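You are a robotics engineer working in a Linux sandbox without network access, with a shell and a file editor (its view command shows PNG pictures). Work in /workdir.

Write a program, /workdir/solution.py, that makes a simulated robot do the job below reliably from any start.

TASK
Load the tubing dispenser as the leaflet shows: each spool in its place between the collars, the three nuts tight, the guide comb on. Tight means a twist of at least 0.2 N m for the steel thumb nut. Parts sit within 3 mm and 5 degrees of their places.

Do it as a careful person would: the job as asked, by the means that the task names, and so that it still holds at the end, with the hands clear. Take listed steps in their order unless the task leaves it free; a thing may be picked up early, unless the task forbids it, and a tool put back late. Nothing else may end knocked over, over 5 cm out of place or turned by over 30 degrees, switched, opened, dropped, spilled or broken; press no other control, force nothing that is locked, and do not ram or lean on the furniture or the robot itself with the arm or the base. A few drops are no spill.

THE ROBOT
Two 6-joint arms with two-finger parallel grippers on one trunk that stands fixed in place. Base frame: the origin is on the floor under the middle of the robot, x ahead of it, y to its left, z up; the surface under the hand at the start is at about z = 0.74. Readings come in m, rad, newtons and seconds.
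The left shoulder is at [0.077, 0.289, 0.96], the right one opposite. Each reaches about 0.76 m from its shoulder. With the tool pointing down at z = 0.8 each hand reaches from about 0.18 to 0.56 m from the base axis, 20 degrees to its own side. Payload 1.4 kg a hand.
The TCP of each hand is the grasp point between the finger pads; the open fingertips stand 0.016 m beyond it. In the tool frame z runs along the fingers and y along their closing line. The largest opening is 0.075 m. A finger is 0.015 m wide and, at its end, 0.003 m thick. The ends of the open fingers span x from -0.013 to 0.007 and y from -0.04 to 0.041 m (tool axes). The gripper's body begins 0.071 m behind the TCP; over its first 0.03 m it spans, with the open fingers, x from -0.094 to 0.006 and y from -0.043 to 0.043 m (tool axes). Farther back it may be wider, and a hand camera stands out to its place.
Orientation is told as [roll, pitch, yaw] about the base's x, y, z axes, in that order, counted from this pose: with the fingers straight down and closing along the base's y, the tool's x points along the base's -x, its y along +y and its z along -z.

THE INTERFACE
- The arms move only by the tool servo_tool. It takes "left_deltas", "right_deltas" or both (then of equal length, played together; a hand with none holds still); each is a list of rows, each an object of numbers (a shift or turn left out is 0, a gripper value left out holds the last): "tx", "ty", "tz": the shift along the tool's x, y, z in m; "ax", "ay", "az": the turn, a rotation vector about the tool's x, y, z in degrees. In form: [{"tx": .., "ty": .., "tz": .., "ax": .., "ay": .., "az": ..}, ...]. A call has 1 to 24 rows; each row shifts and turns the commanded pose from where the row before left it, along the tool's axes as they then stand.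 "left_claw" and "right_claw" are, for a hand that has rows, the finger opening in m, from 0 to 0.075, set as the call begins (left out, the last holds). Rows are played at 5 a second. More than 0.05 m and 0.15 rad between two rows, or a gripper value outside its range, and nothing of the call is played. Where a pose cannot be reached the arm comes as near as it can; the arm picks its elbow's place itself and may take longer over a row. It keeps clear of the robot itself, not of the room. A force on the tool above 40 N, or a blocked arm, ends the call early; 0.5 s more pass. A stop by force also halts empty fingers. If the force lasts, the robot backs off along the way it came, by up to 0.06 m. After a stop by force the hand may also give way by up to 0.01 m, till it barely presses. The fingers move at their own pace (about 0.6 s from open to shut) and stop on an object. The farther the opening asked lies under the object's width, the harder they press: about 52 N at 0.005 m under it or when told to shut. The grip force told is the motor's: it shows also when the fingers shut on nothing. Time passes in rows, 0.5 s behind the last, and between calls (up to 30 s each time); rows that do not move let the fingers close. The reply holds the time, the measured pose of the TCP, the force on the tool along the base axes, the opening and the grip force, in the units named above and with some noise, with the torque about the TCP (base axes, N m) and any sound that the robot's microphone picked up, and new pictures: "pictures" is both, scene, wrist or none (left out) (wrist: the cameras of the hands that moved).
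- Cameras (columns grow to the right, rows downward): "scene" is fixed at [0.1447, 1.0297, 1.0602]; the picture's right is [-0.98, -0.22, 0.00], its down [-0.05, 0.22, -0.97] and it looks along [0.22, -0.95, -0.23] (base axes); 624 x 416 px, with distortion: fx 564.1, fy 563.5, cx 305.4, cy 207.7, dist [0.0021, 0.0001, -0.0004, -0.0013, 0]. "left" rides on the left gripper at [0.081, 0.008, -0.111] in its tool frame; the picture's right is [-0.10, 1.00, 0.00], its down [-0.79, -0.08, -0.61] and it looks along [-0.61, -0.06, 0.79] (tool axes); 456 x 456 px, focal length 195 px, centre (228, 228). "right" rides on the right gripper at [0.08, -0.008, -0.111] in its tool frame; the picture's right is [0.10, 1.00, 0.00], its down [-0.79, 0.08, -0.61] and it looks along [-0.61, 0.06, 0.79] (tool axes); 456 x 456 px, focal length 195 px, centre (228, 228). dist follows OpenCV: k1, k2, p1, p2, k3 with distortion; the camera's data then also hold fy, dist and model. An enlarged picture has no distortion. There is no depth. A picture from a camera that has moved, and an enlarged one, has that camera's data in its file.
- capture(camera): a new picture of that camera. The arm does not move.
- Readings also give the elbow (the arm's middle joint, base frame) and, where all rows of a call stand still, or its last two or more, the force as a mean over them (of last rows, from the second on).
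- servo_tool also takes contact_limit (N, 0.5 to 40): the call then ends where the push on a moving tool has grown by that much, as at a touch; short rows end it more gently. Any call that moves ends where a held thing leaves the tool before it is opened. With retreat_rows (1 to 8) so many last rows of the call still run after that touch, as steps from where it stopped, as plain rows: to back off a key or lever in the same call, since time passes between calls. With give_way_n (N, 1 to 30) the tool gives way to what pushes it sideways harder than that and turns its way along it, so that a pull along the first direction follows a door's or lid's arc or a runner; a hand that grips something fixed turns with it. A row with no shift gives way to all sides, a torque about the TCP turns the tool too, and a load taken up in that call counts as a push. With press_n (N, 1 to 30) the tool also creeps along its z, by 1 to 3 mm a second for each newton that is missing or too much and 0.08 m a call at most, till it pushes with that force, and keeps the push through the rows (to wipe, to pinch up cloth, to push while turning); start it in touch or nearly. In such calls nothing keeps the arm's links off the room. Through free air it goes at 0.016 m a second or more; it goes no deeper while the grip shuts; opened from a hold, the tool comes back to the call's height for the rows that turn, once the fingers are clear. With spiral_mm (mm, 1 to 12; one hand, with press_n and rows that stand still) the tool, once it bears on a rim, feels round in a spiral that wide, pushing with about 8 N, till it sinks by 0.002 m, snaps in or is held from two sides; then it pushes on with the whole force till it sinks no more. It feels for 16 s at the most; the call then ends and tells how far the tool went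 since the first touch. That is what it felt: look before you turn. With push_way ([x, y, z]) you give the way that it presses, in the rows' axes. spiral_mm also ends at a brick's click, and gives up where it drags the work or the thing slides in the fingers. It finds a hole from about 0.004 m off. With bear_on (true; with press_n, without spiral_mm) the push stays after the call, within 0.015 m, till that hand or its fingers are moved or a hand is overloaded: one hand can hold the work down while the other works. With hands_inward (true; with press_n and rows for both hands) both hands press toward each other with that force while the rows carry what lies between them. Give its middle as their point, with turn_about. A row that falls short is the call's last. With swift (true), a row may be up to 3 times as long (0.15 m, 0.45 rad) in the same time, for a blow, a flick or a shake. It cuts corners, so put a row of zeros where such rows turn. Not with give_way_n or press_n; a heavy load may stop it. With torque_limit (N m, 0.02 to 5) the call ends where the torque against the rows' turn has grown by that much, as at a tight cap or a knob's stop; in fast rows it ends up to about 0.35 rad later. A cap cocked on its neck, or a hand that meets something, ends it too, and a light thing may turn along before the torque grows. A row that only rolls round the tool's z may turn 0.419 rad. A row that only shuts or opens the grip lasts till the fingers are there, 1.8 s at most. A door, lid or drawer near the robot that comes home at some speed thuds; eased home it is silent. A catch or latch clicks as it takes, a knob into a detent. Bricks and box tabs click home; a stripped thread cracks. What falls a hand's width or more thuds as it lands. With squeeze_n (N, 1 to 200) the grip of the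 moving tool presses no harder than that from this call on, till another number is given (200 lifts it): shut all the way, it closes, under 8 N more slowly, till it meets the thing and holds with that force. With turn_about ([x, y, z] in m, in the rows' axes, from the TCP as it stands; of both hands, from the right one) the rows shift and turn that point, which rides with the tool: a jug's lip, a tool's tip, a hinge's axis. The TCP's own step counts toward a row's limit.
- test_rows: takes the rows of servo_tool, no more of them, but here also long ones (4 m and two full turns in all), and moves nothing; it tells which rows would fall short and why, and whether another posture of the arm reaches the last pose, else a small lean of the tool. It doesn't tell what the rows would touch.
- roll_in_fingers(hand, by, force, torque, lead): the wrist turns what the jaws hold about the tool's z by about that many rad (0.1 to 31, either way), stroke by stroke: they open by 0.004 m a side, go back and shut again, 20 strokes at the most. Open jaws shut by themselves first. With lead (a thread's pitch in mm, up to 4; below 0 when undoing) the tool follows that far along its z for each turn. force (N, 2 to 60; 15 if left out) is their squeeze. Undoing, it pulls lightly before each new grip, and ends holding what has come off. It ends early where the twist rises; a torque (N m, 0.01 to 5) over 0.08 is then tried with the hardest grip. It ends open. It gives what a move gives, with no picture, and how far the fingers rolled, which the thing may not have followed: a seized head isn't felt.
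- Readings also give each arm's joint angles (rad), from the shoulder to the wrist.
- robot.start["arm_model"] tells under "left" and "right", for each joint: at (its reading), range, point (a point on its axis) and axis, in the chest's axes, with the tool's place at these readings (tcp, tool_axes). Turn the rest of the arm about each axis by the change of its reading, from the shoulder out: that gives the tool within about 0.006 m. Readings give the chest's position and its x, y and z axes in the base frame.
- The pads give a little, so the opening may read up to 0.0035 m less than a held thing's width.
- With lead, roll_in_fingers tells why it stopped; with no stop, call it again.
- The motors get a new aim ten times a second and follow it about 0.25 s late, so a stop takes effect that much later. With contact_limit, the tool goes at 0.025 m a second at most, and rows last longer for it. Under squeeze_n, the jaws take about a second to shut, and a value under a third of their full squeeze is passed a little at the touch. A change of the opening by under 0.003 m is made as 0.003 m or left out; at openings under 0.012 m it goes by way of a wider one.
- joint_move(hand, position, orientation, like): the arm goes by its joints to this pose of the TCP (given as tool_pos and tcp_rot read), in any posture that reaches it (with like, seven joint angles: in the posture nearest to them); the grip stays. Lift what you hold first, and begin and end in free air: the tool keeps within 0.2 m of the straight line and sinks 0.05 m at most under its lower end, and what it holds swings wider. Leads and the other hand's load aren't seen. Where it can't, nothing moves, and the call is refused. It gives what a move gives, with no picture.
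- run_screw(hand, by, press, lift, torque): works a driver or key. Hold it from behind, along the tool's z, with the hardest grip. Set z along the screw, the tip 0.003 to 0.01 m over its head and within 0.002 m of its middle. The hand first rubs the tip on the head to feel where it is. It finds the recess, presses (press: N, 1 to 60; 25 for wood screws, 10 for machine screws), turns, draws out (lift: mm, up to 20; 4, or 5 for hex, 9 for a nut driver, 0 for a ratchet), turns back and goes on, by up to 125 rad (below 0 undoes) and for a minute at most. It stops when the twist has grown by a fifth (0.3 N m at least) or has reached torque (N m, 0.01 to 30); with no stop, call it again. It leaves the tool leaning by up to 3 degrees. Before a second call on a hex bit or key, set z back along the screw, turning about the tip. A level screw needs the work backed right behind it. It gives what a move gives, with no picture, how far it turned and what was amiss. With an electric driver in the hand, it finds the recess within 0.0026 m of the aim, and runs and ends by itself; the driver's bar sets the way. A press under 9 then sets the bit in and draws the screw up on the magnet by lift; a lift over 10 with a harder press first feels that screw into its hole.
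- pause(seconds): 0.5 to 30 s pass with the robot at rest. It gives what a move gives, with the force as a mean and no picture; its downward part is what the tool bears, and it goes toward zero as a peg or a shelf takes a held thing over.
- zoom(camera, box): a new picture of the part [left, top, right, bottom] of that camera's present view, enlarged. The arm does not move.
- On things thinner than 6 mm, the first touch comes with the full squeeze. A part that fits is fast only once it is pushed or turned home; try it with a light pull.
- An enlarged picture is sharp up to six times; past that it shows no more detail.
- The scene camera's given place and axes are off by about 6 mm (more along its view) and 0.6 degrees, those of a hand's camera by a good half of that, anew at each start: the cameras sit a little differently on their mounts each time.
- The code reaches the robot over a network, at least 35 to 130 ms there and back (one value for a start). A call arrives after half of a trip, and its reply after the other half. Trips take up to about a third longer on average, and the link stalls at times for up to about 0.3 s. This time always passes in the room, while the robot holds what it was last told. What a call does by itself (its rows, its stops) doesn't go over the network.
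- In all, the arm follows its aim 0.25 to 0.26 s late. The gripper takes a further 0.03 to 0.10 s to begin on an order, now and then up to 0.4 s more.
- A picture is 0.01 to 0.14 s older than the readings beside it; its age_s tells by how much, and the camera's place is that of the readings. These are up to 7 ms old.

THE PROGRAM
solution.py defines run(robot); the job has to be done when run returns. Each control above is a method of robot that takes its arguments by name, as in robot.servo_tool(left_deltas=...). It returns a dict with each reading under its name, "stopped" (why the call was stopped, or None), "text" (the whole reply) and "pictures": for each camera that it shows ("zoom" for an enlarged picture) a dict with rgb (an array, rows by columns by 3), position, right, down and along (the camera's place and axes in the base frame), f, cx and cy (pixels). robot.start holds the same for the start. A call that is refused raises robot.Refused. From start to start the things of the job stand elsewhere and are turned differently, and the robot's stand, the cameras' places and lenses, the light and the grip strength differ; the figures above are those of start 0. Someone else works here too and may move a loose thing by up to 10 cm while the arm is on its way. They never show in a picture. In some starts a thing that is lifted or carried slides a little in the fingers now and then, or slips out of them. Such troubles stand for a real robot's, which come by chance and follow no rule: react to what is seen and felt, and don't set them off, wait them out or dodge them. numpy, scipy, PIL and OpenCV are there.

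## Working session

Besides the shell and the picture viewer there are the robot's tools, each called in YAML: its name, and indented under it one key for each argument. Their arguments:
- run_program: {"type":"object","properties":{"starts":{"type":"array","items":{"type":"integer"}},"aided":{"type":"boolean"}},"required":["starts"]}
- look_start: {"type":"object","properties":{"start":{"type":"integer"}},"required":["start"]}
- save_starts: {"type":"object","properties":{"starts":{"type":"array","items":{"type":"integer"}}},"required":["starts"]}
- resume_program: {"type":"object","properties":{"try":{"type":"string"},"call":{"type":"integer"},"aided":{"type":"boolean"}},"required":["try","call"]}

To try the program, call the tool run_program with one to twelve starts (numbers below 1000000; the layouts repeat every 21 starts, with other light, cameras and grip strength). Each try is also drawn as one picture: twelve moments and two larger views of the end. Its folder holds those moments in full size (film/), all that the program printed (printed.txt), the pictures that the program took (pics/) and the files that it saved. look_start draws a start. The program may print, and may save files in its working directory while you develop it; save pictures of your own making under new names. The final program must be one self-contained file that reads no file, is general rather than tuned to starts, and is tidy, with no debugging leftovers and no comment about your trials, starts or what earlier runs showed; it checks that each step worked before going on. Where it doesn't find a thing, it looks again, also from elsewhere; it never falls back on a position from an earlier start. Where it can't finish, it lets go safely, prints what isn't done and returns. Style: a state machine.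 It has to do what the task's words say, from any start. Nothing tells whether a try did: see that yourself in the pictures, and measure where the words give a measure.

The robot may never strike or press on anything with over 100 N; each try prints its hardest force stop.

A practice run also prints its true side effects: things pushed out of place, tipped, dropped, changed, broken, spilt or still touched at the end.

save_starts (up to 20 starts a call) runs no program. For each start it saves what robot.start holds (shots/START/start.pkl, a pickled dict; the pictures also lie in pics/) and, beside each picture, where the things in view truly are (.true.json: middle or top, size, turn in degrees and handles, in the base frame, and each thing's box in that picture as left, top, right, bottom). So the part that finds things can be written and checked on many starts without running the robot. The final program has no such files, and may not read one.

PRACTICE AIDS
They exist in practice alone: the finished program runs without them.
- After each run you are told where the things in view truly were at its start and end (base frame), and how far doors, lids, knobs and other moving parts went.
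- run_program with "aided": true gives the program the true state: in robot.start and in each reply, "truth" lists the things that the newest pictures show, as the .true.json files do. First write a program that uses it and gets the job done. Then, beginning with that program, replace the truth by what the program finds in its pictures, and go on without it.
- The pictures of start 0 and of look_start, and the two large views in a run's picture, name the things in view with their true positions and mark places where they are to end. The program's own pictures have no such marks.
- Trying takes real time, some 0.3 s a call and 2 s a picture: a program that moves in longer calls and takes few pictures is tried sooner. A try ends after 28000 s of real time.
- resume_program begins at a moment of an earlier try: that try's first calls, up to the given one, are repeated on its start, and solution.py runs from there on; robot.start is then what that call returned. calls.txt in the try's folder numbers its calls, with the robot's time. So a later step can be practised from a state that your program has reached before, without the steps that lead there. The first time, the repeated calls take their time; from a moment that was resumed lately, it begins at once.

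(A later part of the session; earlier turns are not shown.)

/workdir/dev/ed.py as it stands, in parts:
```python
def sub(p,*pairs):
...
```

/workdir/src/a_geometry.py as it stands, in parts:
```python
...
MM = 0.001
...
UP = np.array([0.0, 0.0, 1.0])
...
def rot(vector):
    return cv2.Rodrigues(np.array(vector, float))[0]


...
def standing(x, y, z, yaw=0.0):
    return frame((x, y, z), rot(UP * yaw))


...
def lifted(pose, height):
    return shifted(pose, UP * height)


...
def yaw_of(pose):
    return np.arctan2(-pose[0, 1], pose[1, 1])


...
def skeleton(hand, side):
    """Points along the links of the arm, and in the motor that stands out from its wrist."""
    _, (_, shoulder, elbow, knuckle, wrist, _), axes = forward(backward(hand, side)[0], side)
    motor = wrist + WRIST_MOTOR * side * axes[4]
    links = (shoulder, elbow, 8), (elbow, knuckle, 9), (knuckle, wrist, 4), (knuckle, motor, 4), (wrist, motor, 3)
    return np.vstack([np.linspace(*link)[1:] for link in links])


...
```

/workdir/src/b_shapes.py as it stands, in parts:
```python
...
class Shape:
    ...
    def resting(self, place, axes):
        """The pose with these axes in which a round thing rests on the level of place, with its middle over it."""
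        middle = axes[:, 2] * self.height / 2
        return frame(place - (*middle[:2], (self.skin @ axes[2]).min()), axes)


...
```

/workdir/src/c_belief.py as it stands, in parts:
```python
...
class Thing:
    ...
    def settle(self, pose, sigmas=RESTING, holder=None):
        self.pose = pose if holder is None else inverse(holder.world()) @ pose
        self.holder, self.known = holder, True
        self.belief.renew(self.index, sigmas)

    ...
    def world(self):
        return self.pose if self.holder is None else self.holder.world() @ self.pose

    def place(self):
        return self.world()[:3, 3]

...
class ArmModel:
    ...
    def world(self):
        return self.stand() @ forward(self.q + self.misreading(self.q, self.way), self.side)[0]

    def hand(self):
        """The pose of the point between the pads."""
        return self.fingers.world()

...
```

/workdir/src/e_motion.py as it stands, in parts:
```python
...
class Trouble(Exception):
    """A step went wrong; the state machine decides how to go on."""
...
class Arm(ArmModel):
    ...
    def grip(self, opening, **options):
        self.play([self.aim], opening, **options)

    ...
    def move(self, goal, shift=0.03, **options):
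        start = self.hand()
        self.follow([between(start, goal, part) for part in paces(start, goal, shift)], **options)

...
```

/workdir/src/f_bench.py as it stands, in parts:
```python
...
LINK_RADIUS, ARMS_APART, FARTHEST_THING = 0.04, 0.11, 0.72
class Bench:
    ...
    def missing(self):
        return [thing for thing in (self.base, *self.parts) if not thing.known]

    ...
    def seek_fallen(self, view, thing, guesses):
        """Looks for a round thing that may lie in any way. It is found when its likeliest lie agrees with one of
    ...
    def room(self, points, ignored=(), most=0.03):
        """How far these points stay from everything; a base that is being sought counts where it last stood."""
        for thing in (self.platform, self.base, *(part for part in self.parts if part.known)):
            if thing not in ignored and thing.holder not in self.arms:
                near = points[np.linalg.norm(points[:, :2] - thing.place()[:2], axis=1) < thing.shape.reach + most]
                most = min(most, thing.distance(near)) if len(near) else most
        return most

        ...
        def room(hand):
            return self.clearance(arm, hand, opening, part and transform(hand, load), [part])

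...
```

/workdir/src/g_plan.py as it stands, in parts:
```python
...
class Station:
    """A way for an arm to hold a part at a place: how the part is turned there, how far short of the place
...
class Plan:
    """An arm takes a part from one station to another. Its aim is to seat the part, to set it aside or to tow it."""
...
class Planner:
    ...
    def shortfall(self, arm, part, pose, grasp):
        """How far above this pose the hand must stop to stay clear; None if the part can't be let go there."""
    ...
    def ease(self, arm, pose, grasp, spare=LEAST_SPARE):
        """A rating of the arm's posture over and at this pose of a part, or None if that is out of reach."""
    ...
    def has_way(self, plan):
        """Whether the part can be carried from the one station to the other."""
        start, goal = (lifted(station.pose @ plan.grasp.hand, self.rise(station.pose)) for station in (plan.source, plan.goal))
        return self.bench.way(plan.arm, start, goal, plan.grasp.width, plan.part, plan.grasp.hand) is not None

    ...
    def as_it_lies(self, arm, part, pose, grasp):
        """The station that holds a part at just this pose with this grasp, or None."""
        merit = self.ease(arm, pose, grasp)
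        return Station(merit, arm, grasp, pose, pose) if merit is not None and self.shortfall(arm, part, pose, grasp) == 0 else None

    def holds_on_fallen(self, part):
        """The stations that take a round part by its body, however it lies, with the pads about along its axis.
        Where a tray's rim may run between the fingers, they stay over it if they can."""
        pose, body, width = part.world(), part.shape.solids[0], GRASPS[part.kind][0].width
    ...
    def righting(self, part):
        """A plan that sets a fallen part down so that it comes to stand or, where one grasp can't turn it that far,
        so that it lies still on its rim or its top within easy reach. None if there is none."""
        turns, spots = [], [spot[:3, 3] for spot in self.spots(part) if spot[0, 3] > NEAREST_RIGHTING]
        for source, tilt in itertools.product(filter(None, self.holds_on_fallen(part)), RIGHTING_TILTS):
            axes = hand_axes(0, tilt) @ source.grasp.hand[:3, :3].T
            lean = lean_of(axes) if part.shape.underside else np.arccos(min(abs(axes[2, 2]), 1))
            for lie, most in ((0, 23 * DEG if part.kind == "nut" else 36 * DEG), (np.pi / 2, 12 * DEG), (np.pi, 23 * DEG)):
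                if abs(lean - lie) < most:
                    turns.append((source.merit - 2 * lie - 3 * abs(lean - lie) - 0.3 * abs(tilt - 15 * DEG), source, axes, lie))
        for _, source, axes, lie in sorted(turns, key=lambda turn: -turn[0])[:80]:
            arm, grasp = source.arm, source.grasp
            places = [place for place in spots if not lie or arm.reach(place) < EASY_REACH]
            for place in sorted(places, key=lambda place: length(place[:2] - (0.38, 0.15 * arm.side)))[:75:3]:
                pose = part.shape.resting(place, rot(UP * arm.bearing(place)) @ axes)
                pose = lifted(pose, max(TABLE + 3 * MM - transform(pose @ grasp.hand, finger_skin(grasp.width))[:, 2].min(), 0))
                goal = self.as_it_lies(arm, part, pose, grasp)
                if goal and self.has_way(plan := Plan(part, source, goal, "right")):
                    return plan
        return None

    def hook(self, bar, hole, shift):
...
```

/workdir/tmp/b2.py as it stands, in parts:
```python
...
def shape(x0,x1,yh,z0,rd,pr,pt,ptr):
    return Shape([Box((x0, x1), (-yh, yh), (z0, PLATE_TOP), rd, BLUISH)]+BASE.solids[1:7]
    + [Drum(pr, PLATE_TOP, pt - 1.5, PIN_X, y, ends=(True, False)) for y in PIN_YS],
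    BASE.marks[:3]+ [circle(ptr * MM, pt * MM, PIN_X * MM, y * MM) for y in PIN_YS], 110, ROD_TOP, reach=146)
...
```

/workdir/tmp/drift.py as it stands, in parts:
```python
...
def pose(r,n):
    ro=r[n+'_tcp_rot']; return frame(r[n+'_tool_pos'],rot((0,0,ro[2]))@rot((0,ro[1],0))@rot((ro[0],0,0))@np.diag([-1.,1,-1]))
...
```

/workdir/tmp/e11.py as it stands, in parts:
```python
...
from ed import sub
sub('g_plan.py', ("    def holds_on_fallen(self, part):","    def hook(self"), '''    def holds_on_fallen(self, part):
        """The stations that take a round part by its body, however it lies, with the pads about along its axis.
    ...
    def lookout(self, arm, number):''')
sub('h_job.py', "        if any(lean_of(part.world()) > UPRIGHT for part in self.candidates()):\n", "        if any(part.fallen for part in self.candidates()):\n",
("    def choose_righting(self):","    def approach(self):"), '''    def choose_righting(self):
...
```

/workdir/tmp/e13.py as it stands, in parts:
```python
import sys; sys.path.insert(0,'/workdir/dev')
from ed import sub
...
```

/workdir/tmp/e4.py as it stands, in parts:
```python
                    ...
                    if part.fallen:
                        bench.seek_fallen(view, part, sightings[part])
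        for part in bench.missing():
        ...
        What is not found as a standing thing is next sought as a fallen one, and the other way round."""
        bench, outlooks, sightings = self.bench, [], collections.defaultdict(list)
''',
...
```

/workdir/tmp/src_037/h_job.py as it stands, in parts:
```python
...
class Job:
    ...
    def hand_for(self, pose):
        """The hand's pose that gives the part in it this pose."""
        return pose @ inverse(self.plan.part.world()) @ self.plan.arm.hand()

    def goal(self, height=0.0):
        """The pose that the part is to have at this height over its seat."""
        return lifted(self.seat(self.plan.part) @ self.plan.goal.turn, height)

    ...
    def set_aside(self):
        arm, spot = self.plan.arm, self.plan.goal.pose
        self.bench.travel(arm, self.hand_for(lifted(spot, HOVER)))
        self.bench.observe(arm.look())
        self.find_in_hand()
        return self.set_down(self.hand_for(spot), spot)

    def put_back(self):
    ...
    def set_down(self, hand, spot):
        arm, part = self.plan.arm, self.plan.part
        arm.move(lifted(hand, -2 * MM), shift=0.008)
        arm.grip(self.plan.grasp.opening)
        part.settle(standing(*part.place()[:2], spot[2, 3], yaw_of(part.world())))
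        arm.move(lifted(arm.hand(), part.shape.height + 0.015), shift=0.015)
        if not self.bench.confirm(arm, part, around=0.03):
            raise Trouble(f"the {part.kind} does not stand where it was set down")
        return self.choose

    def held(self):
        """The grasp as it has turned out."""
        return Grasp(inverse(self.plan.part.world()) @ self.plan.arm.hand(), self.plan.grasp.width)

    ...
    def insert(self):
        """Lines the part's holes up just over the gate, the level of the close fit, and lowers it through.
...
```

```bash
cd /workdir; cat > tmp/e1.py <<'EOF'
import sys
sys.path.insert(0,'/workdir/dev')
from ed import sub
sub('h_job.py',
 "bench, outlooks, sightings = self.bench, [], collections.defaultdict(list)",
 "bench, outlooks, guesses = self.bench, [], {part: [part.world()] for part in self.bench.missing()}",
 "bench.seek_fallen(view, part, sightings[part])",
 "bench.seek_fallen(view, part, guesses.setdefault(part, []))",
 """        arm.move(lifted(hand, -2 * MM), shift=0.008)
        arm.grip(self.plan.grasp.opening)
        part.settle(standing(*part.place()[:2], spot[2, 3], yaw_of(part.world())))
        arm.move(lifted(arm.hand(), part.shape.height + 0.015), shift=0.015)
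        if self.plan.aim == "right":
            part.known, part.fallen = False, True
            return self.search
""",
 """        arm.move(lifted(hand, -2 * MM), shift=0.008)
        if self.plan.aim == "right" and arm.hand()[2, 3] > hand[2, 3] + 0.008:
            raise Trouble(f"the {part.kind} does not come down to the table")
        arm.grip(self.plan.grasp.opening)
        part.settle(standing(*part.place()[:2], spot[2, 3], yaw_of(part.world())))
        arm.move(lifted(arm.hand(), part.shape.height + 0.015), shift=0.015)
        if self.plan.aim == "right":
            part.settle(spot)
            part.known, part.fallen = False, True
            return self.search
""",
 "        return self.set_down(self.hand_for(spot), spot)\n",
 "        return self.set_down(self.hand_for(spot), self.plan.goal.place)\n")
sub('g_plan.py',
 """        merit = self.ease(arm, pose, grasp)
        return Station(merit, arm, grasp, pose, pose) if merit is not None and self.shortfall(arm, part, pose, grasp) == 0 else None
""",
 """        merit = self.ease(arm, pose, grasp)
        if merit is None or self.shortfall(arm, part, pose, grasp) != 0:
            return None
        link_room = self.bench.room(skeleton(pose @ grasp.hand, arm.side), [part, self.bench.platform], 0.1) - LINK_RADIUS
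        return Station(merit, arm, grasp, pose, pose) if link_room > 0.018 else None
""",
 """                if goal and self.has_way(plan := Plan(part, source, goal, "right")):
                    return plan
""",
 """                if goal and self.has_way(plan := Plan(part, source, goal, "right")):
                    goal.place = part.shape.resting(place, rot(UP * np.arctan2(pose[1, 2], pose[0, 2])) @ rot((0, lie, 0)))
                    return plan
""")
EOF
python3 tmp/e1.py; grep -n "collections" src/*.py; cat src/a_geometry.py | head -60; cat src/c_belief.py
```

```text
src/a_geometry.py:8:import collections
"""Loads the tubing dispenser as its leaflet shows.

The arms are soft and their readings are degrees off, so all fine work is steered by the hand
cameras: one Kalman filter holds the errors of both arms and the poses of all things, and is
corrected by fitting the things' edges to each picture. A state machine takes the leaflet's
steps one by one, and checks each before it goes on.
"""
import collections
import contextlib
import functools
import itertools

import cv2
import numpy as np

MM = 0.001
DEG = np.pi / 180
UP = np.array([0.0, 0.0, 1.0])
TABLE = 0.74


# ---------------------------------------------------------------- frames (4 x 4 matrices)

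def rot(vector):
    return cv2.Rodrigues(np.array(vector, float))[0]


def rotvec(matrix):
    return cv2.Rodrigues(np.ascontiguousarray(matrix[:3, :3]))[0].ravel()


def frame(place=(0, 0, 0), axes=np.eye(3)):
    pose = np.eye(4)
    pose[:3, :3], pose[:3, 3] = axes, place
    return pose


def standing(x, y, z, yaw=0.0):
    return frame((x, y, z), rot(UP * yaw))


def inverse(pose):
    return frame(-pose[:3, 3] @ pose[:3, :3], pose[:3, :3].T)


def transform(pose, points):
    return np.asarray(points) @ pose[:3, :3].T + pose[:3, 3]


def shifted(pose, shift):
    return frame(pose[:3, 3] + shift, pose[:3, :3])


def lifted(pose, height):
    return shifted(pose, UP * height)


def turned(pose, vector, about):
    turn = rot(vector)
    return frame(about + turn @ (pose[:3, 3] - about), turn @ pose[:3, :3])
# ---------------------------------------------------------------- what is believed of arms and things

class Belief:
    """The joint covariance of the errors of all members: arms and things."""

    def __init__(self):
        self.cov, self.members = np.zeros((0, 0)), []

    def enrol(self, member, sigmas):
        known = len(self.cov)
        self.cov = np.pad(self.cov, (0, len(sigmas)))
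        self.members.append(member)
        member.index = np.arange(known, len(self.cov))
        self.renew(member.index, sigmas)

    def renew(self, index, sigmas, keep=0.0):
        """Lets these errors keep only a part of what is known of them, and adds this much doubt."""
        self.cov[index, :] *= keep
        self.cov[:, index] *= keep
        self.cov[index, index] += np.square(sigmas)

    def correct(self, step):
        for member in self.members:
            member.correct(step[member.index])

    def snapshot(self):
        return self.cov.copy(), [dict(vars(member)) for member in self.members]

    def restore(self, snapshot):
        self.cov = snapshot[0].copy()
        for member, state in zip(self.members, snapshot[1]):
            vars(member).update(state)


RESTING = np.array([4 * MM, 4 * MM, 0.15 * MM, 0.05 * DEG, 0.05 * DEG, 2 * DEG])


class Thing:
    """A rigid thing; its pose is told in the robot's frame, or in that of the arm or thing that holds it."""

    def __init__(self, belief, kind, shape):
        self.belief, self.kind, self.shape, self.colour = belief, kind, shape, None
        self.pose, self.holder, self.known, self.fallen = np.eye(4), None, False, False
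        belief.enrol(self, RESTING)

    def settle(self, pose, sigmas=RESTING, holder=None):
        self.pose = pose if holder is None else inverse(holder.world()) @ pose
        self.holder, self.known = holder, True
        self.belief.renew(self.index, sigmas)

    def doubt(self, sigmas):
        self.belief.renew(self.index, sigmas, keep=1.0)

    def correct(self, step):
        self.pose = frame(self.pose[:3, 3] + step[:3], rot(step[3:]) @ self.pose[:3, :3])

    def world(self):
        return self.pose if self.holder is None else self.holder.world() @ self.pose

    def place(self):
        return self.world()[:3, 3]

    def skin(self):
        return transform(self.world(), self.shape.skin)

    def distance(self, points):
        local = transform(inverse(self.world()), points)
        return min(solid.distance(local).min() for solid in self.shape.solids)

    def twists(self):
        """How the thing moves with each error of the belief."""
        if self.holder is None:
            matrix, axes = np.zeros((6, len(self.belief.cov))), np.eye(3)
        else:
            matrix, axes = self.holder.twists(), self.holder.world()[:3, :3]
        matrix[:, self.index] = free_twists(self.world(), axes)
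        return matrix


CAMERA_MOUNTS = {"left": frame((0.0803, 0.008, -0.1103), rot((-0.4964, -0.5476, 1.6018))),
                 "right": frame((0.0807, -0.008, -0.1101), rot((-0.5332, -0.4842, 1.4155)))}
OFFSET, LOCAL, BACKLASH, SAG, STAND, MOUNT = (slice(6 * i, 6 * i + 6) for i in range(6))
LOCAL_SIGMA = 0.09 * DEG
USUAL_ERRORS = np.concatenate([
    np.array([0, 0, 0, 1.5, 0, 0]) * DEG, np.zeros(6), np.array([-15, -4, -1, -3, -9, -6]) * DEG / 100,
    np.array([0, 0.05, 0.05, 0.4, 1, 0]) * DEG, [6 * MM, 0, 0, 0, -0.4 * DEG, 0], np.zeros(6)])
ERROR_SIGMAS = np.concatenate([
    np.array([0.7, 1, 1, 2.2, 1.6, 1.6]) * DEG, np.full(6, LOCAL_SIGMA), np.full(6, 0.04 * DEG),
    np.array([0.01, 0.05, 0.1, 0.4, 0.6, 0.01]) * DEG,
    [8 * MM, 4 * MM, 4 * MM], [0.4 * DEG] * 3, [3 * MM] * 3, [0.3 * DEG] * 3])


class ArmModel:
    """Where an arm truly is, given its joint readings and the errors learnt so far."""

    def __init__(self, belief, name):
        self.belief, self.name, self.side = belief, name, 1 if name == "left" else -1
        self.errors, self.way = USUAL_ERRORS.copy(), np.zeros(6)
        self.q, self.opening, self.reply = None, 0.075, None
        belief.enrol(self, ERROR_SIGMAS)
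        self.fingers = Thing(belief, "fingers", finger_shape(self.opening))

    def read(self, reply):
        q = np.delete(reply[self.name + "_joint angles"], 2)
        pose, points, axes = forward(q, self.side)
        levers = np.cross(axes, pose[:3, 3] - points)
        q += levers @ np.linalg.solve(levers.T @ levers + 0.01 * np.eye(3), reply[self.name + "_tool_pos"] - pose[:3, 3])
        if self.q is not None and np.abs(q - self.q).max() > 0.0025:
            keep = 0.9 * np.exp(-length(q - self.q) / 0.6)
            self.errors[LOCAL] *= keep
            self.belief.renew(self.index[LOCAL], np.full(6, LOCAL_SIGMA * np.sqrt(1 - keep ** 2)), keep)
            self.way = np.clip(self.way + (q - self.q) / 0.003, -1, 1)
        self.q, self.opening, self.reply = q, reply[self.name + "_opening"], reply

    def correct(self, step):
        self.errors = self.errors + step

    def doubt(self):
        self.belief.renew(self.index[LOCAL], np.full(6, 3 * LOCAL_SIGMA), keep=1.0)

    def misreading(self, q, way):
        errors = self.errors
        return errors[OFFSET] + errors[LOCAL] + errors[BACKLASH] * way + errors[SAG] * gravity_torques(q, self.side)

    def stand(self):
        errors = self.errors[STAND]
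        return turned(frame(errors[:3]), errors[3:], SHOULDER * (1, self.side, 1))

    def world(self):
        return self.stand() @ forward(self.q + self.misreading(self.q, self.way), self.side)[0]

    def hand(self):
        """The pose of the point between the pads."""
        return self.fingers.world()

    def mount(self):
        errors = self.errors[MOUNT]
        return turned(shifted(CAMERA_MOUNTS[self.name], errors[:3]), errors[3:],
                      CAMERA_MOUNTS[self.name][:3, 3] + errors[:3])

    def camera(self):
        return self.world() @ self.mount()

    def solve(self, hand, way=0.0):
        """The readings at which the hand truly has this pose, and the reach to spare."""
        q, spare = backward(inverse(self.stand()) @ hand @ inverse(self.fingers.pose), self.side)
        q = q - self.misreading(q, way)
        return q, min(spare, 0.15 * (q - LOWEST).min(), 0.15 * (HIGHEST - q).min())

    def twists(self, of_camera=False):
        _, points, axes = forward(self.q + self.misreading(self.q, self.way), self.side)
        joints = twists(points, axes)
        matrix = np.zeros((6, len(self.belief.cov)))
        matrix[:, self.index] = np.hstack([
            joints, joints, joints * self.way, joints * gravity_torques(self.q, self.side),
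            free_twists(frame(points[0]), np.eye(3)), free_twists(self.camera(), self.world()[:3, :3]) * of_camera])
        return matrix
```

```bash
cd /workdir; cat src/d_vision.py src/d_vision2.py
```

```text
# ---------------------------------------------------------------- fitting edges to a picture

def sample(image, pixels):
    pixels = pixels.astype(np.float32).reshape(len(pixels), -1, 2)
    return cv2.remap(image, pixels, None, cv2.INTER_LINEAR, borderMode=cv2.BORDER_REPLICATE)


def gradients(rgb):
    smooth = cv2.GaussianBlur(rgb.astype(np.float32), (0, 0), 0.7)
    return cv2.Scharr(smooth, -1, 1, 0, scale=1 / 32), cv2.Scharr(smooth, -1, 0, 1, scale=1 / 32)


def edge_field(dx, dy):
    """For each pixel, cosine and sine of twice the edge's direction, scaled by how clear the edge is."""
    xx, yy, xy = (dx * dx).sum(2), (dy * dy).sum(2), (dx * dy).sum(2)
    around = cv2.GaussianBlur(xx + yy, (0, 0), 3)
    return np.dstack([xx - yy, 2 * xy]) / (xx + yy + 0.4 * around + 40)[..., None]


def doubled(normals):
    return np.stack([normals[:, 0] ** 2 - normals[:, 1] ** 2, 2 * normals[:, 0] * normals[:, 1]], 1)


class Edges:
    """The edge samples of some things that a view should show."""

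    def __init__(self, view, things, others):
        self.view, self.things = view, things
        eye = view.arm.camera()[:3, 3]
        rows, owners, groups = [], [], []
        for number, thing in enumerate(things):
            for samples in thing.shape.outlines(transform(inverse(thing.world()), eye), thing.fallen):
                rows.append(samples)
                owners += [number] * len(samples)
                groups += [len(rows)] * len(samples)
        self.rows, self.owners = np.vstack(rows), np.array(owners)
        self.project()
        seen = view.shows(self.points, self.pixels, others, things, self.owners)
        groups = np.array(groups)[seen]
        self.rows, self.owners = self.rows[seen], self.owners[seen]
        self.shares = np.minimum(1, 6 / np.bincount(groups)[groups]) if seen.any() else np.zeros(0)
        self.project()

    def project(self):
        poses = np.array([thing.world() for thing in self.things])[self.owners]
        offsets, tangents, outward = (np.einsum("nij,nj->ni", poses[:, :3, :3], self.rows[:, k:k + 3])
                                      for k in (0, 3, 6))
        self.points = offsets + poses[:, :3, 3]
        self.pixels, self.depths, self.slopes = self.view.project(self.points)
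        along = np.einsum("nij,nj->ni", self.slopes, tangents)
        normals = along[:, ::-1] * (1, -1) / (np.linalg.norm(along, axis=1, keepdims=True) + 1e-9)
        inward = np.einsum("ni,nij,nj->n", normals, self.slopes, outward) < 0
        self.normals = np.where(inward[:, None], -normals, normals)

    def jacobian(self, directions):
        """How far each sample moves along its direction in the picture with each error of the belief."""
        push = np.einsum("ni,nij->nj", directions, self.slopes)
        wrenches = np.hstack([push, np.cross(self.points, push)])
        camera = self.view.arm.twists(of_camera=True)
        matrix = np.zeros((len(push), camera.shape[1]))
        for number in np.unique(self.owners):
            own = self.owners == number
            matrix[own] = wrenches[own] @ (self.things[number].twists() - camera)
        return matrix

    def evenly(self, merits):
        """Rates the merits of the samples of one thing by their mean in each of four directions of the picture,
        so that a straight edge or a corner doesn't pass for the thing."""
        tangents = self.rows[:, 3:6] @ self.things[0].world()[:3, :3].T
        lengths = np.linalg.norm(np.einsum("nij,nj->ni", self.slopes, tangents), axis=1) * self.depths / self.view.f
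        weights = np.cos(2 * np.arctan2(*self.normals.T)[:, None] - np.arange(4) * np.pi / 2).clip(0) ** 2 * lengths[:, None]
        means = merits @ weights / (weights.sum(0) + 2)
        return (means.mean(-1) + means.min(-1)) / 2

    def noise(self):
        return np.hypot(0.5, 0.2 * MM * self.view.f / self.depths)

    def match(self, reach):
        """For each sample, the distance along its normal to the likeliest edge, and its clearness."""
        steps = np.arange(-reach - 1, reach + 1.01, 0.5)
        pixels = self.pixels[:, None] + steps[:, None] * self.normals[:, None]
        dx, dy = sample(self.view.dx, pixels), sample(self.view.dy, pixels)
        nx, ny = self.normals.T[..., None, None]
        across, along, tints = dx * nx + dy * ny, dy * nx - dx * ny, self.rows[:, None, 9:]
        strength = np.where(tints.any(2), -(across * tints).sum(2) - 0.5 * np.abs((along * tints).sum(2)),
                            np.linalg.norm(across, axis=2) - 0.5 * np.linalg.norm(along, axis=2))
        before, middle, after = strength[:, :-2], strength[:, 1:-1], strength[:, 2:]
        merit = np.sqrt(middle.clip(0)) * np.exp(-0.5 * (steps[1:-1] / reach) ** 2) * (middle >= before) * (middle > after)
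        best = np.arange(len(merit)), merit.argmax(1)
        bend = np.minimum(before[best] - 2 * middle[best] + after[best], -1e-6)
        distances = steps[1:-1][best[1]] + 0.25 * np.clip((before[best] - after[best]) / bend, -1, 1)
        return distances, np.clip((middle[best] - 2) / 10, 0, 1) * (merit[best] > 0)


class View:
    """A picture from a hand's camera, taken with the arm where it now is."""

    def __init__(self, arm, picture):
        self.arm, self.belief = arm, arm.belief
        self.rgb, self.f = np.ascontiguousarray(picture["rgb"]), picture["f"]
        self.centre = np.array([picture["cx"], picture["cy"]]) - 0.5
        self.dx, self.dy = gradients(self.rgb)
        self.field = edge_field(self.dx, self.dy)

    def project(self, points):
        """Pixels and depths of points, and how the pixels change with the points."""
        camera = self.arm.camera()
        local = transform(inverse(camera), points)
        depths = np.maximum(local[:, 2], 1e-3)
        flat = local[:, :2] / depths[:, None]
        slopes = (camera[:3, :2].T - flat[..., None] * camera[:3, 2]) * (self.f / depths)[:, None, None]
        return self.centre + self.f * flat, depths, slopes

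    def frames(self, points):
        """Whether a fair part of these points lies in the picture, and they don't look too small."""
        pixels, depths, _ = self.project(points)
        inside = ((pixels > 0) & (pixels < self.rgb.shape[1::-1])).all(1)
        return inside.mean() > 0.08 and depths.mean() < 2.1 * MM * self.f

    def shows(self, points, pixels, others, things=(), owners=None):
        """Which points lie in the picture, hidden neither by the hand nor by a thing."""
        seen = ((pixels > 3) & (pixels < np.array(self.rgb.shape[1::-1]) - 4)).all(1)
        eye = self.arm.camera()[:3, 3]
        screens = [(thing, thing.shape.solids) for thing in dict.fromkeys([*others, *things])]
        if self.arm.fingers not in things:
            screens.append((self.arm.fingers, finger_solids(self.arm.opening)))
        for thing, solids in screens:
            into = inverse(thing.world())
            local, viewpoint = transform(into, points[seen]), transform(into, eye)
            own = owners[seen] == things.index(thing) if thing in things else np.zeros(len(local), bool)
            grow = np.where(own, -0.3 * MM, 0.7 * MM)
            hidden = np.zeros(len(local), bool)
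            for solid in solids:
                hidden |= solid.hides(local, viewpoint, grow)
            seen[seen] = ~hidden
        return seen

    def search(self, things, others):
        """The correction, within the belief's doubt, that best lays the things' edges on the picture's."""
        edges = Edges(self, things, others)
        root = np.linalg.cholesky(self.belief.cov)
        count = len(edges.rows)
        if count < 8:
            return np.zeros(len(root))
        moves = np.stack([edges.jacobian(np.tile(axis, (count, 1))) @ root for axis in np.eye(2)], 1)
        _, sizes, ways = np.linalg.svd(moves.reshape(2 * count, -1) / np.sqrt(count), full_matrices=False)
        ways, sizes = ways[sizes > 0.4][:6], sizes[sizes > 0.4][:6]
        if not len(ways) or sizes[0] < 1.2:
            return np.zeros(len(root))
        some = np.linspace(0, count - 1, min(count, 250)).astype(int)
        moves, pixels, wanted = (moves[some] @ ways.T).reshape(-1, len(ways)), edges.pixels[some], doubled(edges.normals[some])
        random = np.random.default_rng(0)
        guesses, blur = random.normal(0, 1.4, (6000, len(ways))), np.clip(sizes[0] / 4, 1.5, 5)
        for _ in range(5):
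            field = cv2.GaussianBlur(self.field, (0, 0), blur)
            found = sample(field, pixels + (guesses @ moves.T).reshape(len(guesses), -1, 2))
            merit = np.einsum("gni,ni->g", found, wanted) / len(some) * max(blur, 1.5) - 0.004 * (guesses ** 2).sum(1)
            best = guesses[np.argsort(-merit)[:40]]
            guesses = np.vstack([best, best.repeat(50, 0) + random.normal(0, 1, (2000, len(ways))) * np.minimum(0.6 * blur / sizes, 0.6)])
            blur = max(0.6 * blur, 0.8)
        return root @ ways.T @ best[0]

    def align(self, things, others, total):
        """Gauss-Newton steps from the correction total on; gives the new total, information and scores."""
        prior = np.linalg.inv(self.belief.cov)
        information, edges = prior, None
        for reach in (4, 3, 2.5, 2, 1.5):
            if edges is None or reach == 2.5:
                edges = Edges(self, things, others)
            if len(edges.rows) < 4:
                return total, prior, {thing: (0.0, 0) for thing in things}
            misses, clearness = edges.match(reach)
            jacobian, step, noise = edges.jacobian(edges.normals), np.zeros(len(prior)), edges.noise()
            for _ in range(3):
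                left = misses - jacobian @ step
                weights = edges.shares * clearness / noise ** 2 / (1 + (left / np.maximum(noise, reach / 3)) ** 2)
                information = prior + jacobian.T @ (jacobian * weights[:, None])
                step = np.linalg.solve(information, jacobian.T @ (weights * misses) - prior @ total)
            self.belief.correct(step)
            total = total + step
            edges.project()
        hits = np.sqrt(clearness) * (np.abs(misses - jacobian @ step) < 1.3 * noise)
        self.last = edges, hits
        return total, information, {thing: (hits[own].mean() if own.any() else 0.0, own.sum())
                                    for number, thing in enumerate(things) for own in [edges.owners == number]}

    def fit(self, things, others, sought=()):
        """Corrects the belief by the things that the picture bears out; gives (score, samples) of each.
        A sought thing in the hand tells nothing of the arm's pose, so the rest is then sought as well."""
        scores = {}
        while things:
            total = np.zeros(len(self.belief.cov))
            groups = [[thing for thing in things if thing in sought]]
            if any(thing.holder is self.arm for thing in sought):
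                groups.append([thing for thing in things if thing not in sought])
            for group in filter(None, groups):
                step = self.search(group, others)
                self.belief.correct(step)
                total += step
            total, information, found = self.align(things, others, total)
            scores.update(found)
            if not any(count and score < FAIR_SCORE for score, count in found.values()):
                cov = np.linalg.inv(information)
                self.belief.cov = (cov + cov.T) / 2
                break
            self.belief.correct(-total)
            things = [thing for thing in things if found[thing][0] >= FAIR_SCORE]
        return scores


FAIR_SCORE = 0.3


# ---------------------------------------------------------------- finding things anywhere on the table

AREA, FARTHEST_SIGHT = np.array([(0.1, -0.62), (0.86, 0.72)]), 0.46
TRAY_FLOOR, TRAY_RIM, TABLE_CELL = TABLE + 4 * MM, TABLE + 10 * MM, 5 * MM
SPOOL_HUES = {"red": (-5, 15), "orange": (23, 12), "yellow": (52, 17), "green": (130, 40), "blue": (222, 35)}


def ramp(value, zero, one):
    return np.clip((value - zero) / (one - zero), 0, 1)


def hue_saturation_value(rgb):
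    return np.moveaxis(cv2.cvtColor(np.atleast_3d(rgb).astype(np.float32), cv2.COLOR_RGB2HSV), 2, 0)


def likeness(rgb, kind):
    """How well each pixel has the colour of the upper face of this kind of thing, from 0 to 1."""
    hue, saturation, value = hue_saturation_value(rgb)

    def near(wanted, within):
        return ramp(np.abs(wrap(hue - wanted, 360)), within + 8, within)

    if kind == "base":
        return near(218, 25) * ramp(saturation, 0.15, 0.28)
    if kind == "comb":
        return near(0, 10) * ramp(saturation, 0.4, 0.55)
    if kind == "brass collar":
        return near(52, 14) * ramp(saturation, 0.25, 0.45)
    if kind == "table":
        return near(30, 12) * ramp(saturation, 0.08, 0.14) * ramp(saturation, 0.55, 0.48) * ramp(value, 50, 70)
    if kind == "spacer":
        return ramp(value, 115, 85) * ramp(saturation, 0.55, 0.35)
    return ramp(saturation, 0.22, 0.12) * (ramp(value, 60, 100) if kind in ("nut", "bar") else ramp(value, 150, 190))


def cells(size):
    xs, ys = (np.arange(low, high, size) for low, high in AREA.T)
    return np.stack(np.meshgrid(xs, ys, indexing="ij"), -1)


def from_above(view, z, size):
    """The picture as seen from above on the level z: colours, which cells it shows, and their places."""
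    places = cells(size)
    camera = view.arm.camera()
    local = (np.dstack([places, np.full(places.shape[:2], z)]) - camera[:3, 3]) @ camera[:3, :3]
    pixels = view.centre + view.f * local[..., :2] / local[..., 2:].clip(0.01)
    coarse = np.dstack(np.meshgrid(*(np.arange(2, side, 4.0) for side in view.rgb.shape[1::-1])))
    rays = np.dstack([(coarse - view.centre) / view.f, np.ones(coarse.shape[:2])]).reshape(-1, 3)
    clear = view.shows(transform(camera, 0.2 * rays), coarse.reshape(-1, 2), []).reshape(coarse.shape[:2])
    clear = cv2.erode(clear.astype(np.float32), np.ones((3, 3)), borderType=cv2.BORDER_CONSTANT, borderValue=0)
    shown = (sample(clear, pixels / 4 - 0.5) > 0.5) & (local[..., 2] > 0.03) & (local[..., 2] < view.f * 3.2 * MM)
    return sample(view.rgb, pixels), shown, places


def peaks(merit, least, apart):
    tops = np.argwhere((merit > least) & (merit >= cv2.dilate(merit, np.ones((apart, apart)))))
    return sorted(map(tuple, tops), key=lambda cell: -merit[cell])[:10]


def round_candidates(view, kind):
    """Merits and poses of places that show the upper face of a round thing of this kind."""
    shape, size = SHAPES[kind], 1.25 * MM
    rgb, shown, places = from_above(view, TRAY_FLOOR + shape.height, size)
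    half = int(shape.reach / size) + 6
    across, down = np.meshgrid(*[np.arange(-half, half + 1.0) * size] * 2)
    radii, twice = np.hypot(across, down), 2 * np.arctan2(down, across)
    bore = 4.2 * MM if kind == "nut" else 7.6 * MM

    def mean_over(image, weights):
        return cv2.filter2D(image.astype(np.float32), -1, weights.astype(np.float32)) / np.abs(weights).sum()

    field = edge_field(*gradients(rgb)) * shown[..., None]
    rim = np.exp(-0.5 * ((radii - shape.reach) / size) ** 2)
    roundness = (mean_over(field[..., 0], rim * np.cos(twice)) + mean_over(field[..., 1], rim * np.sin(twice)))
    colour = likeness(rgb, kind) * shown
    face = mean_over(colour, (radii > bore + 1.5 * MM) & (radii < min(shape.reach - 1.5 * MM, 21 * MM)))
    around = mean_over(colour, (radii > shape.reach + 2 * MM) & (radii < shape.reach + 5 * MM))
    merit = roundness * np.clip(face - 0.5 * around, 0, 1)
    merit *= np.linalg.norm(places - view.arm.camera()[:2, 3], axis=2) < FARTHEST_SIGHT
    return [(merit[cell], standing(*places[cell], TRAY_FLOOR)) for cell in peaks(merit, 0.12, half)]


def long_candidates(view, kind):
    """Merits and poses of places that show a long thing of this kind."""
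    box, size = SHAPES[kind].solids[0].limits, 2.5 * MM
    rgb, shown, _ = from_above(view, TABLE + box[2, 1], size)
    alike = likeness(rgb, kind)
    votes = ((alike - (likeness(rgb, "table") if kind == "base" else 1 - alike)) * shown).astype(np.float32)
    inner = tuple(int(span / size) | 1 for span in np.ptp(box[1::-1], axis=1))
    outer = tuple(span + 8 for span in inner)
    side, found, distinct = int(np.hypot(*votes.shape)), [], []
    for yaw in np.arange(-90, 90, 2.0):
        warp = cv2.getRotationMatrix2D((votes.shape[1] / 2, votes.shape[0] / 2), -yaw, 1)
        warp[:, 2] += (side - np.array(votes.shape[::-1])) / 2
        upright = cv2.warpAffine(votes, warp, (side, side))
        inside, whole = (cv2.boxFilter(upright, -1, extent, normalize=False) for extent in (inner, outer))
        merit = 0.65 * inside / np.prod(inner) - 0.35 * (whole - inside) / (np.prod(outer) - np.prod(inner))
        for cell in peaks(merit, 0.4, 15):
            column, row = cv2.invertAffineTransform(warp) @ (*cell[::-1], 1)
            middle = standing(*(AREA[0] + size * np.array([row, column])), TABLE, yaw * DEG)
            found.append((merit[cell], middle @ frame((-box[0].mean(), 0, 0))))
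    for merit, pose in sorted(found, key=lambda each: -each[0]):
        if all(gap(pose, other)[0] > 0.05 for _, other in distinct):
            distinct.append((merit, pose))
    return distinct[:3]


def odd_places(view, thing, others):
    """Places where something of a thing's size, and none of the others, stands out from the ground.
    Those that have its colour and are near its last place come first."""
    size, level = 2.5 * MM, TABLE + 0.7 * thing.shape.height
    rgb, shown, places = from_above(view, level, size)
    points, side = np.insert(places[shown], 2, level, axis=1), int(thing.shape.width / size) | 1
    shown[shown] = view.shows(points, view.project(points)[0], others)
    shown &= np.linalg.norm(places - view.arm.camera()[:2, 3], axis=2) < FARTHEST_SIGHT
    contrast = ramp(np.linalg.norm(rgb.astype(float) - cv2.medianBlur(rgb, 3 * side), axis=2), 15, 50)
    merit = cv2.GaussianBlur(contrast * (0.6 + 0.4 * likeness(rgb, thing.kind)) * shown, (0, 0), side / 3)
    merit *= np.exp(-np.linalg.norm(places - thing.place()[:2], axis=2) / 0.4)
    return [np.array([*places[cell], TABLE]) for cell in peaks(merit, 0.1, side)]


def is_edge_on(view, thing):
    """Whether a round thing's circles look like lines, and so tell nothing."""
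    eye = transform(inverse(thing.world()), view.arm.camera()[:3, 3])
    return abs(eye[2]) < 0.15 * length(eye)


def likely_lies(view, thing, place, others):
    """The poses of a round thing near this place on the table, or on something there, whose edges lie best on the picture's."""
    shape, sight = thing.shape, view.arm.camera()[:3, 3] - place
    ticks, levels = np.linspace(-1, 1, 25) * shape.reach, np.linspace(0, max(shape.height, 0.024), 3)
    shifts = np.array([(x, y, 0) + sight * level / sight[2] for x, y, level in itertools.product(ticks, ticks, levels)])
    field = cv2.GaussianBlur(view.field, (0, 0), 0.045 * shape.reach * view.f / length(sight))

    def rated(lean, heading):
        thing.pose = shape.resting(place, rot(UP * heading) @ rot((0, lean, 0)))
        edges = Edges(view, [thing], others)
        if len(edges.rows) < 20 or is_edge_on(view, thing):
            return 0.0, thing.pose
        pixels = edges.pixels + (shifts @ edges.slopes.reshape(-1, 3).T).reshape(len(shifts), -1, 2)
        merits = edges.evenly(np.einsum("gni,ni->gn", sample(field, pixels), doubled(edges.normals)))
        return merits.max(), shifted(thing.pose, shifts[merits.argmax()])

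    leans = np.array([0, 14, 28, 48, 69, 90] + [152, 166, 180] * bool(shape.underside)) * DEG
    lies = [max((rated(lean, heading) for heading in np.linspace(0, 2 * np.pi, int(26 * np.sin(lean)) + 1, endpoint=False)),
                key=lambda lie: lie[0]) for lean in leans]
    return [pose for _, pose in sorted(lies, key=lambda lie: -lie[0])[:4 + 5 * bool(shape.underside)]]


def top_is_plain(view, nut, others):
    """Whether what shows of a nut's upper face is free of sharp edges, as its underside is not."""
    points = transform(nut.world(), np.vstack([circle(radius * MM, NUT.height)[:, :3] for radius in range(6, 11)]))
    pixels, depths, _ = view.project(points)
    pixels = pixels[view.shows(points, pixels, others, [nut], np.zeros(len(points), int))]
    if len(pixels) < 20:
        return True
    slopes = np.hypot(sample(view.dx, pixels).mean(2), sample(view.dy, pixels).mean(2))
    return np.percentile(slopes, 90) * view.f * MM / depths.mean() < 26


def all_round_score(view, thing, others):
    """How well the picture shows a round thing's edges on all sides."""
    edges = Edges(view, [thing], others)
    if len(edges.rows) < 20 or is_edge_on(view, thing) or (thing.kind == "nut" and not top_is_plain(view, thing, others)):
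        return 0.0
    misses, clearness = edges.match(1.5)
    return edges.evenly(np.sqrt(clearness) * (np.abs(misses) < 1.3 * edges.noise()))


def bare_table(view):
    """For each cell of the table, whether the view shows it empty."""
    rgb, shown, _ = from_above(view, TABLE, TABLE_CELL)
    return (likeness(rgb, "table") > 0.5) & shown


def floor_under(view, pose, shape):
    """The level of what a round thing stands on, the table or a tray, as it shows in front of the thing."""
    around = circle(shape.reach + 5 * MM, 0)[:, :3]
    in_front = transform(pose, around[around @ transform(inverse(pose), view.arm.camera()[:3, 3]) > 0])
    bare = likeness(sample(view.rgb, view.project(in_front)[0]), "table")
    return TABLE if bare.mean() > 0.85 else TRAY_FLOOR


def along_sight(view, pose, level):
    """The pose on this level that looks the same in the view."""
    sight = pose[:3, 3] - view.arm.camera()[:3, 3]
    return shifted(pose, sight * (level - pose[2, 3]) / sight[2])


def spool_colour(view, spool, others):
    """The colour of the tubing on a spool, else that of the ring on its flange; None if too little of them shows."""
    toward = transform(inverse(spool.world()), view.arm.camera()[:3, 3])
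    angles, heights = np.meshgrid(np.arctan2(toward[1], toward[0]) + np.linspace(-0.9, 0.9, 9), np.linspace(6, 30, 7))
    tubing = np.dstack([26.7 * np.cos(angles), 26.7 * np.sin(angles), heights]).reshape(-1, 3) * MM
    for points in (transform(spool.world(), each) for each in (tubing, circle(25.2 * MM, SPOOL.height)[:, :3])):
        pixels = view.project(points)[0]
        pixels = pixels[view.shows(points, pixels, others, [spool], np.zeros(len(points), int))]
        if len(pixels) >= 16:
            hue, saturation, value = hue_saturation_value(sample(view.rgb, pixels))
            shares = {name: np.mean((np.abs(wrap(hue - wanted, 360)) < within) & (saturation > 0.25))
                      for name, (wanted, within) in SPOOL_HUES.items()}
            shares["black"] = np.mean((saturation < 0.25) & (value < 110))
            if max(shares.values()) > 0.6:
                return max(shares, key=shares.get)
    return None


def bar_holes_show(view, pose):
    """Whether two of the three holes of a bar at this pose stand out from its face."""
    holes_and_face = [sample(view.rgb, view.project(transform(pose, [(0, (y + beside) * MM, BAR.height) for y in RODS]))[0])
                      for beside in (0, 11, -11)]
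    hole, *face = np.array(holes_and_face, float).mean(axis=(2, 3))
    return np.count_nonzero(hole < 0.85 * np.min(face, axis=0)) >= 2
```

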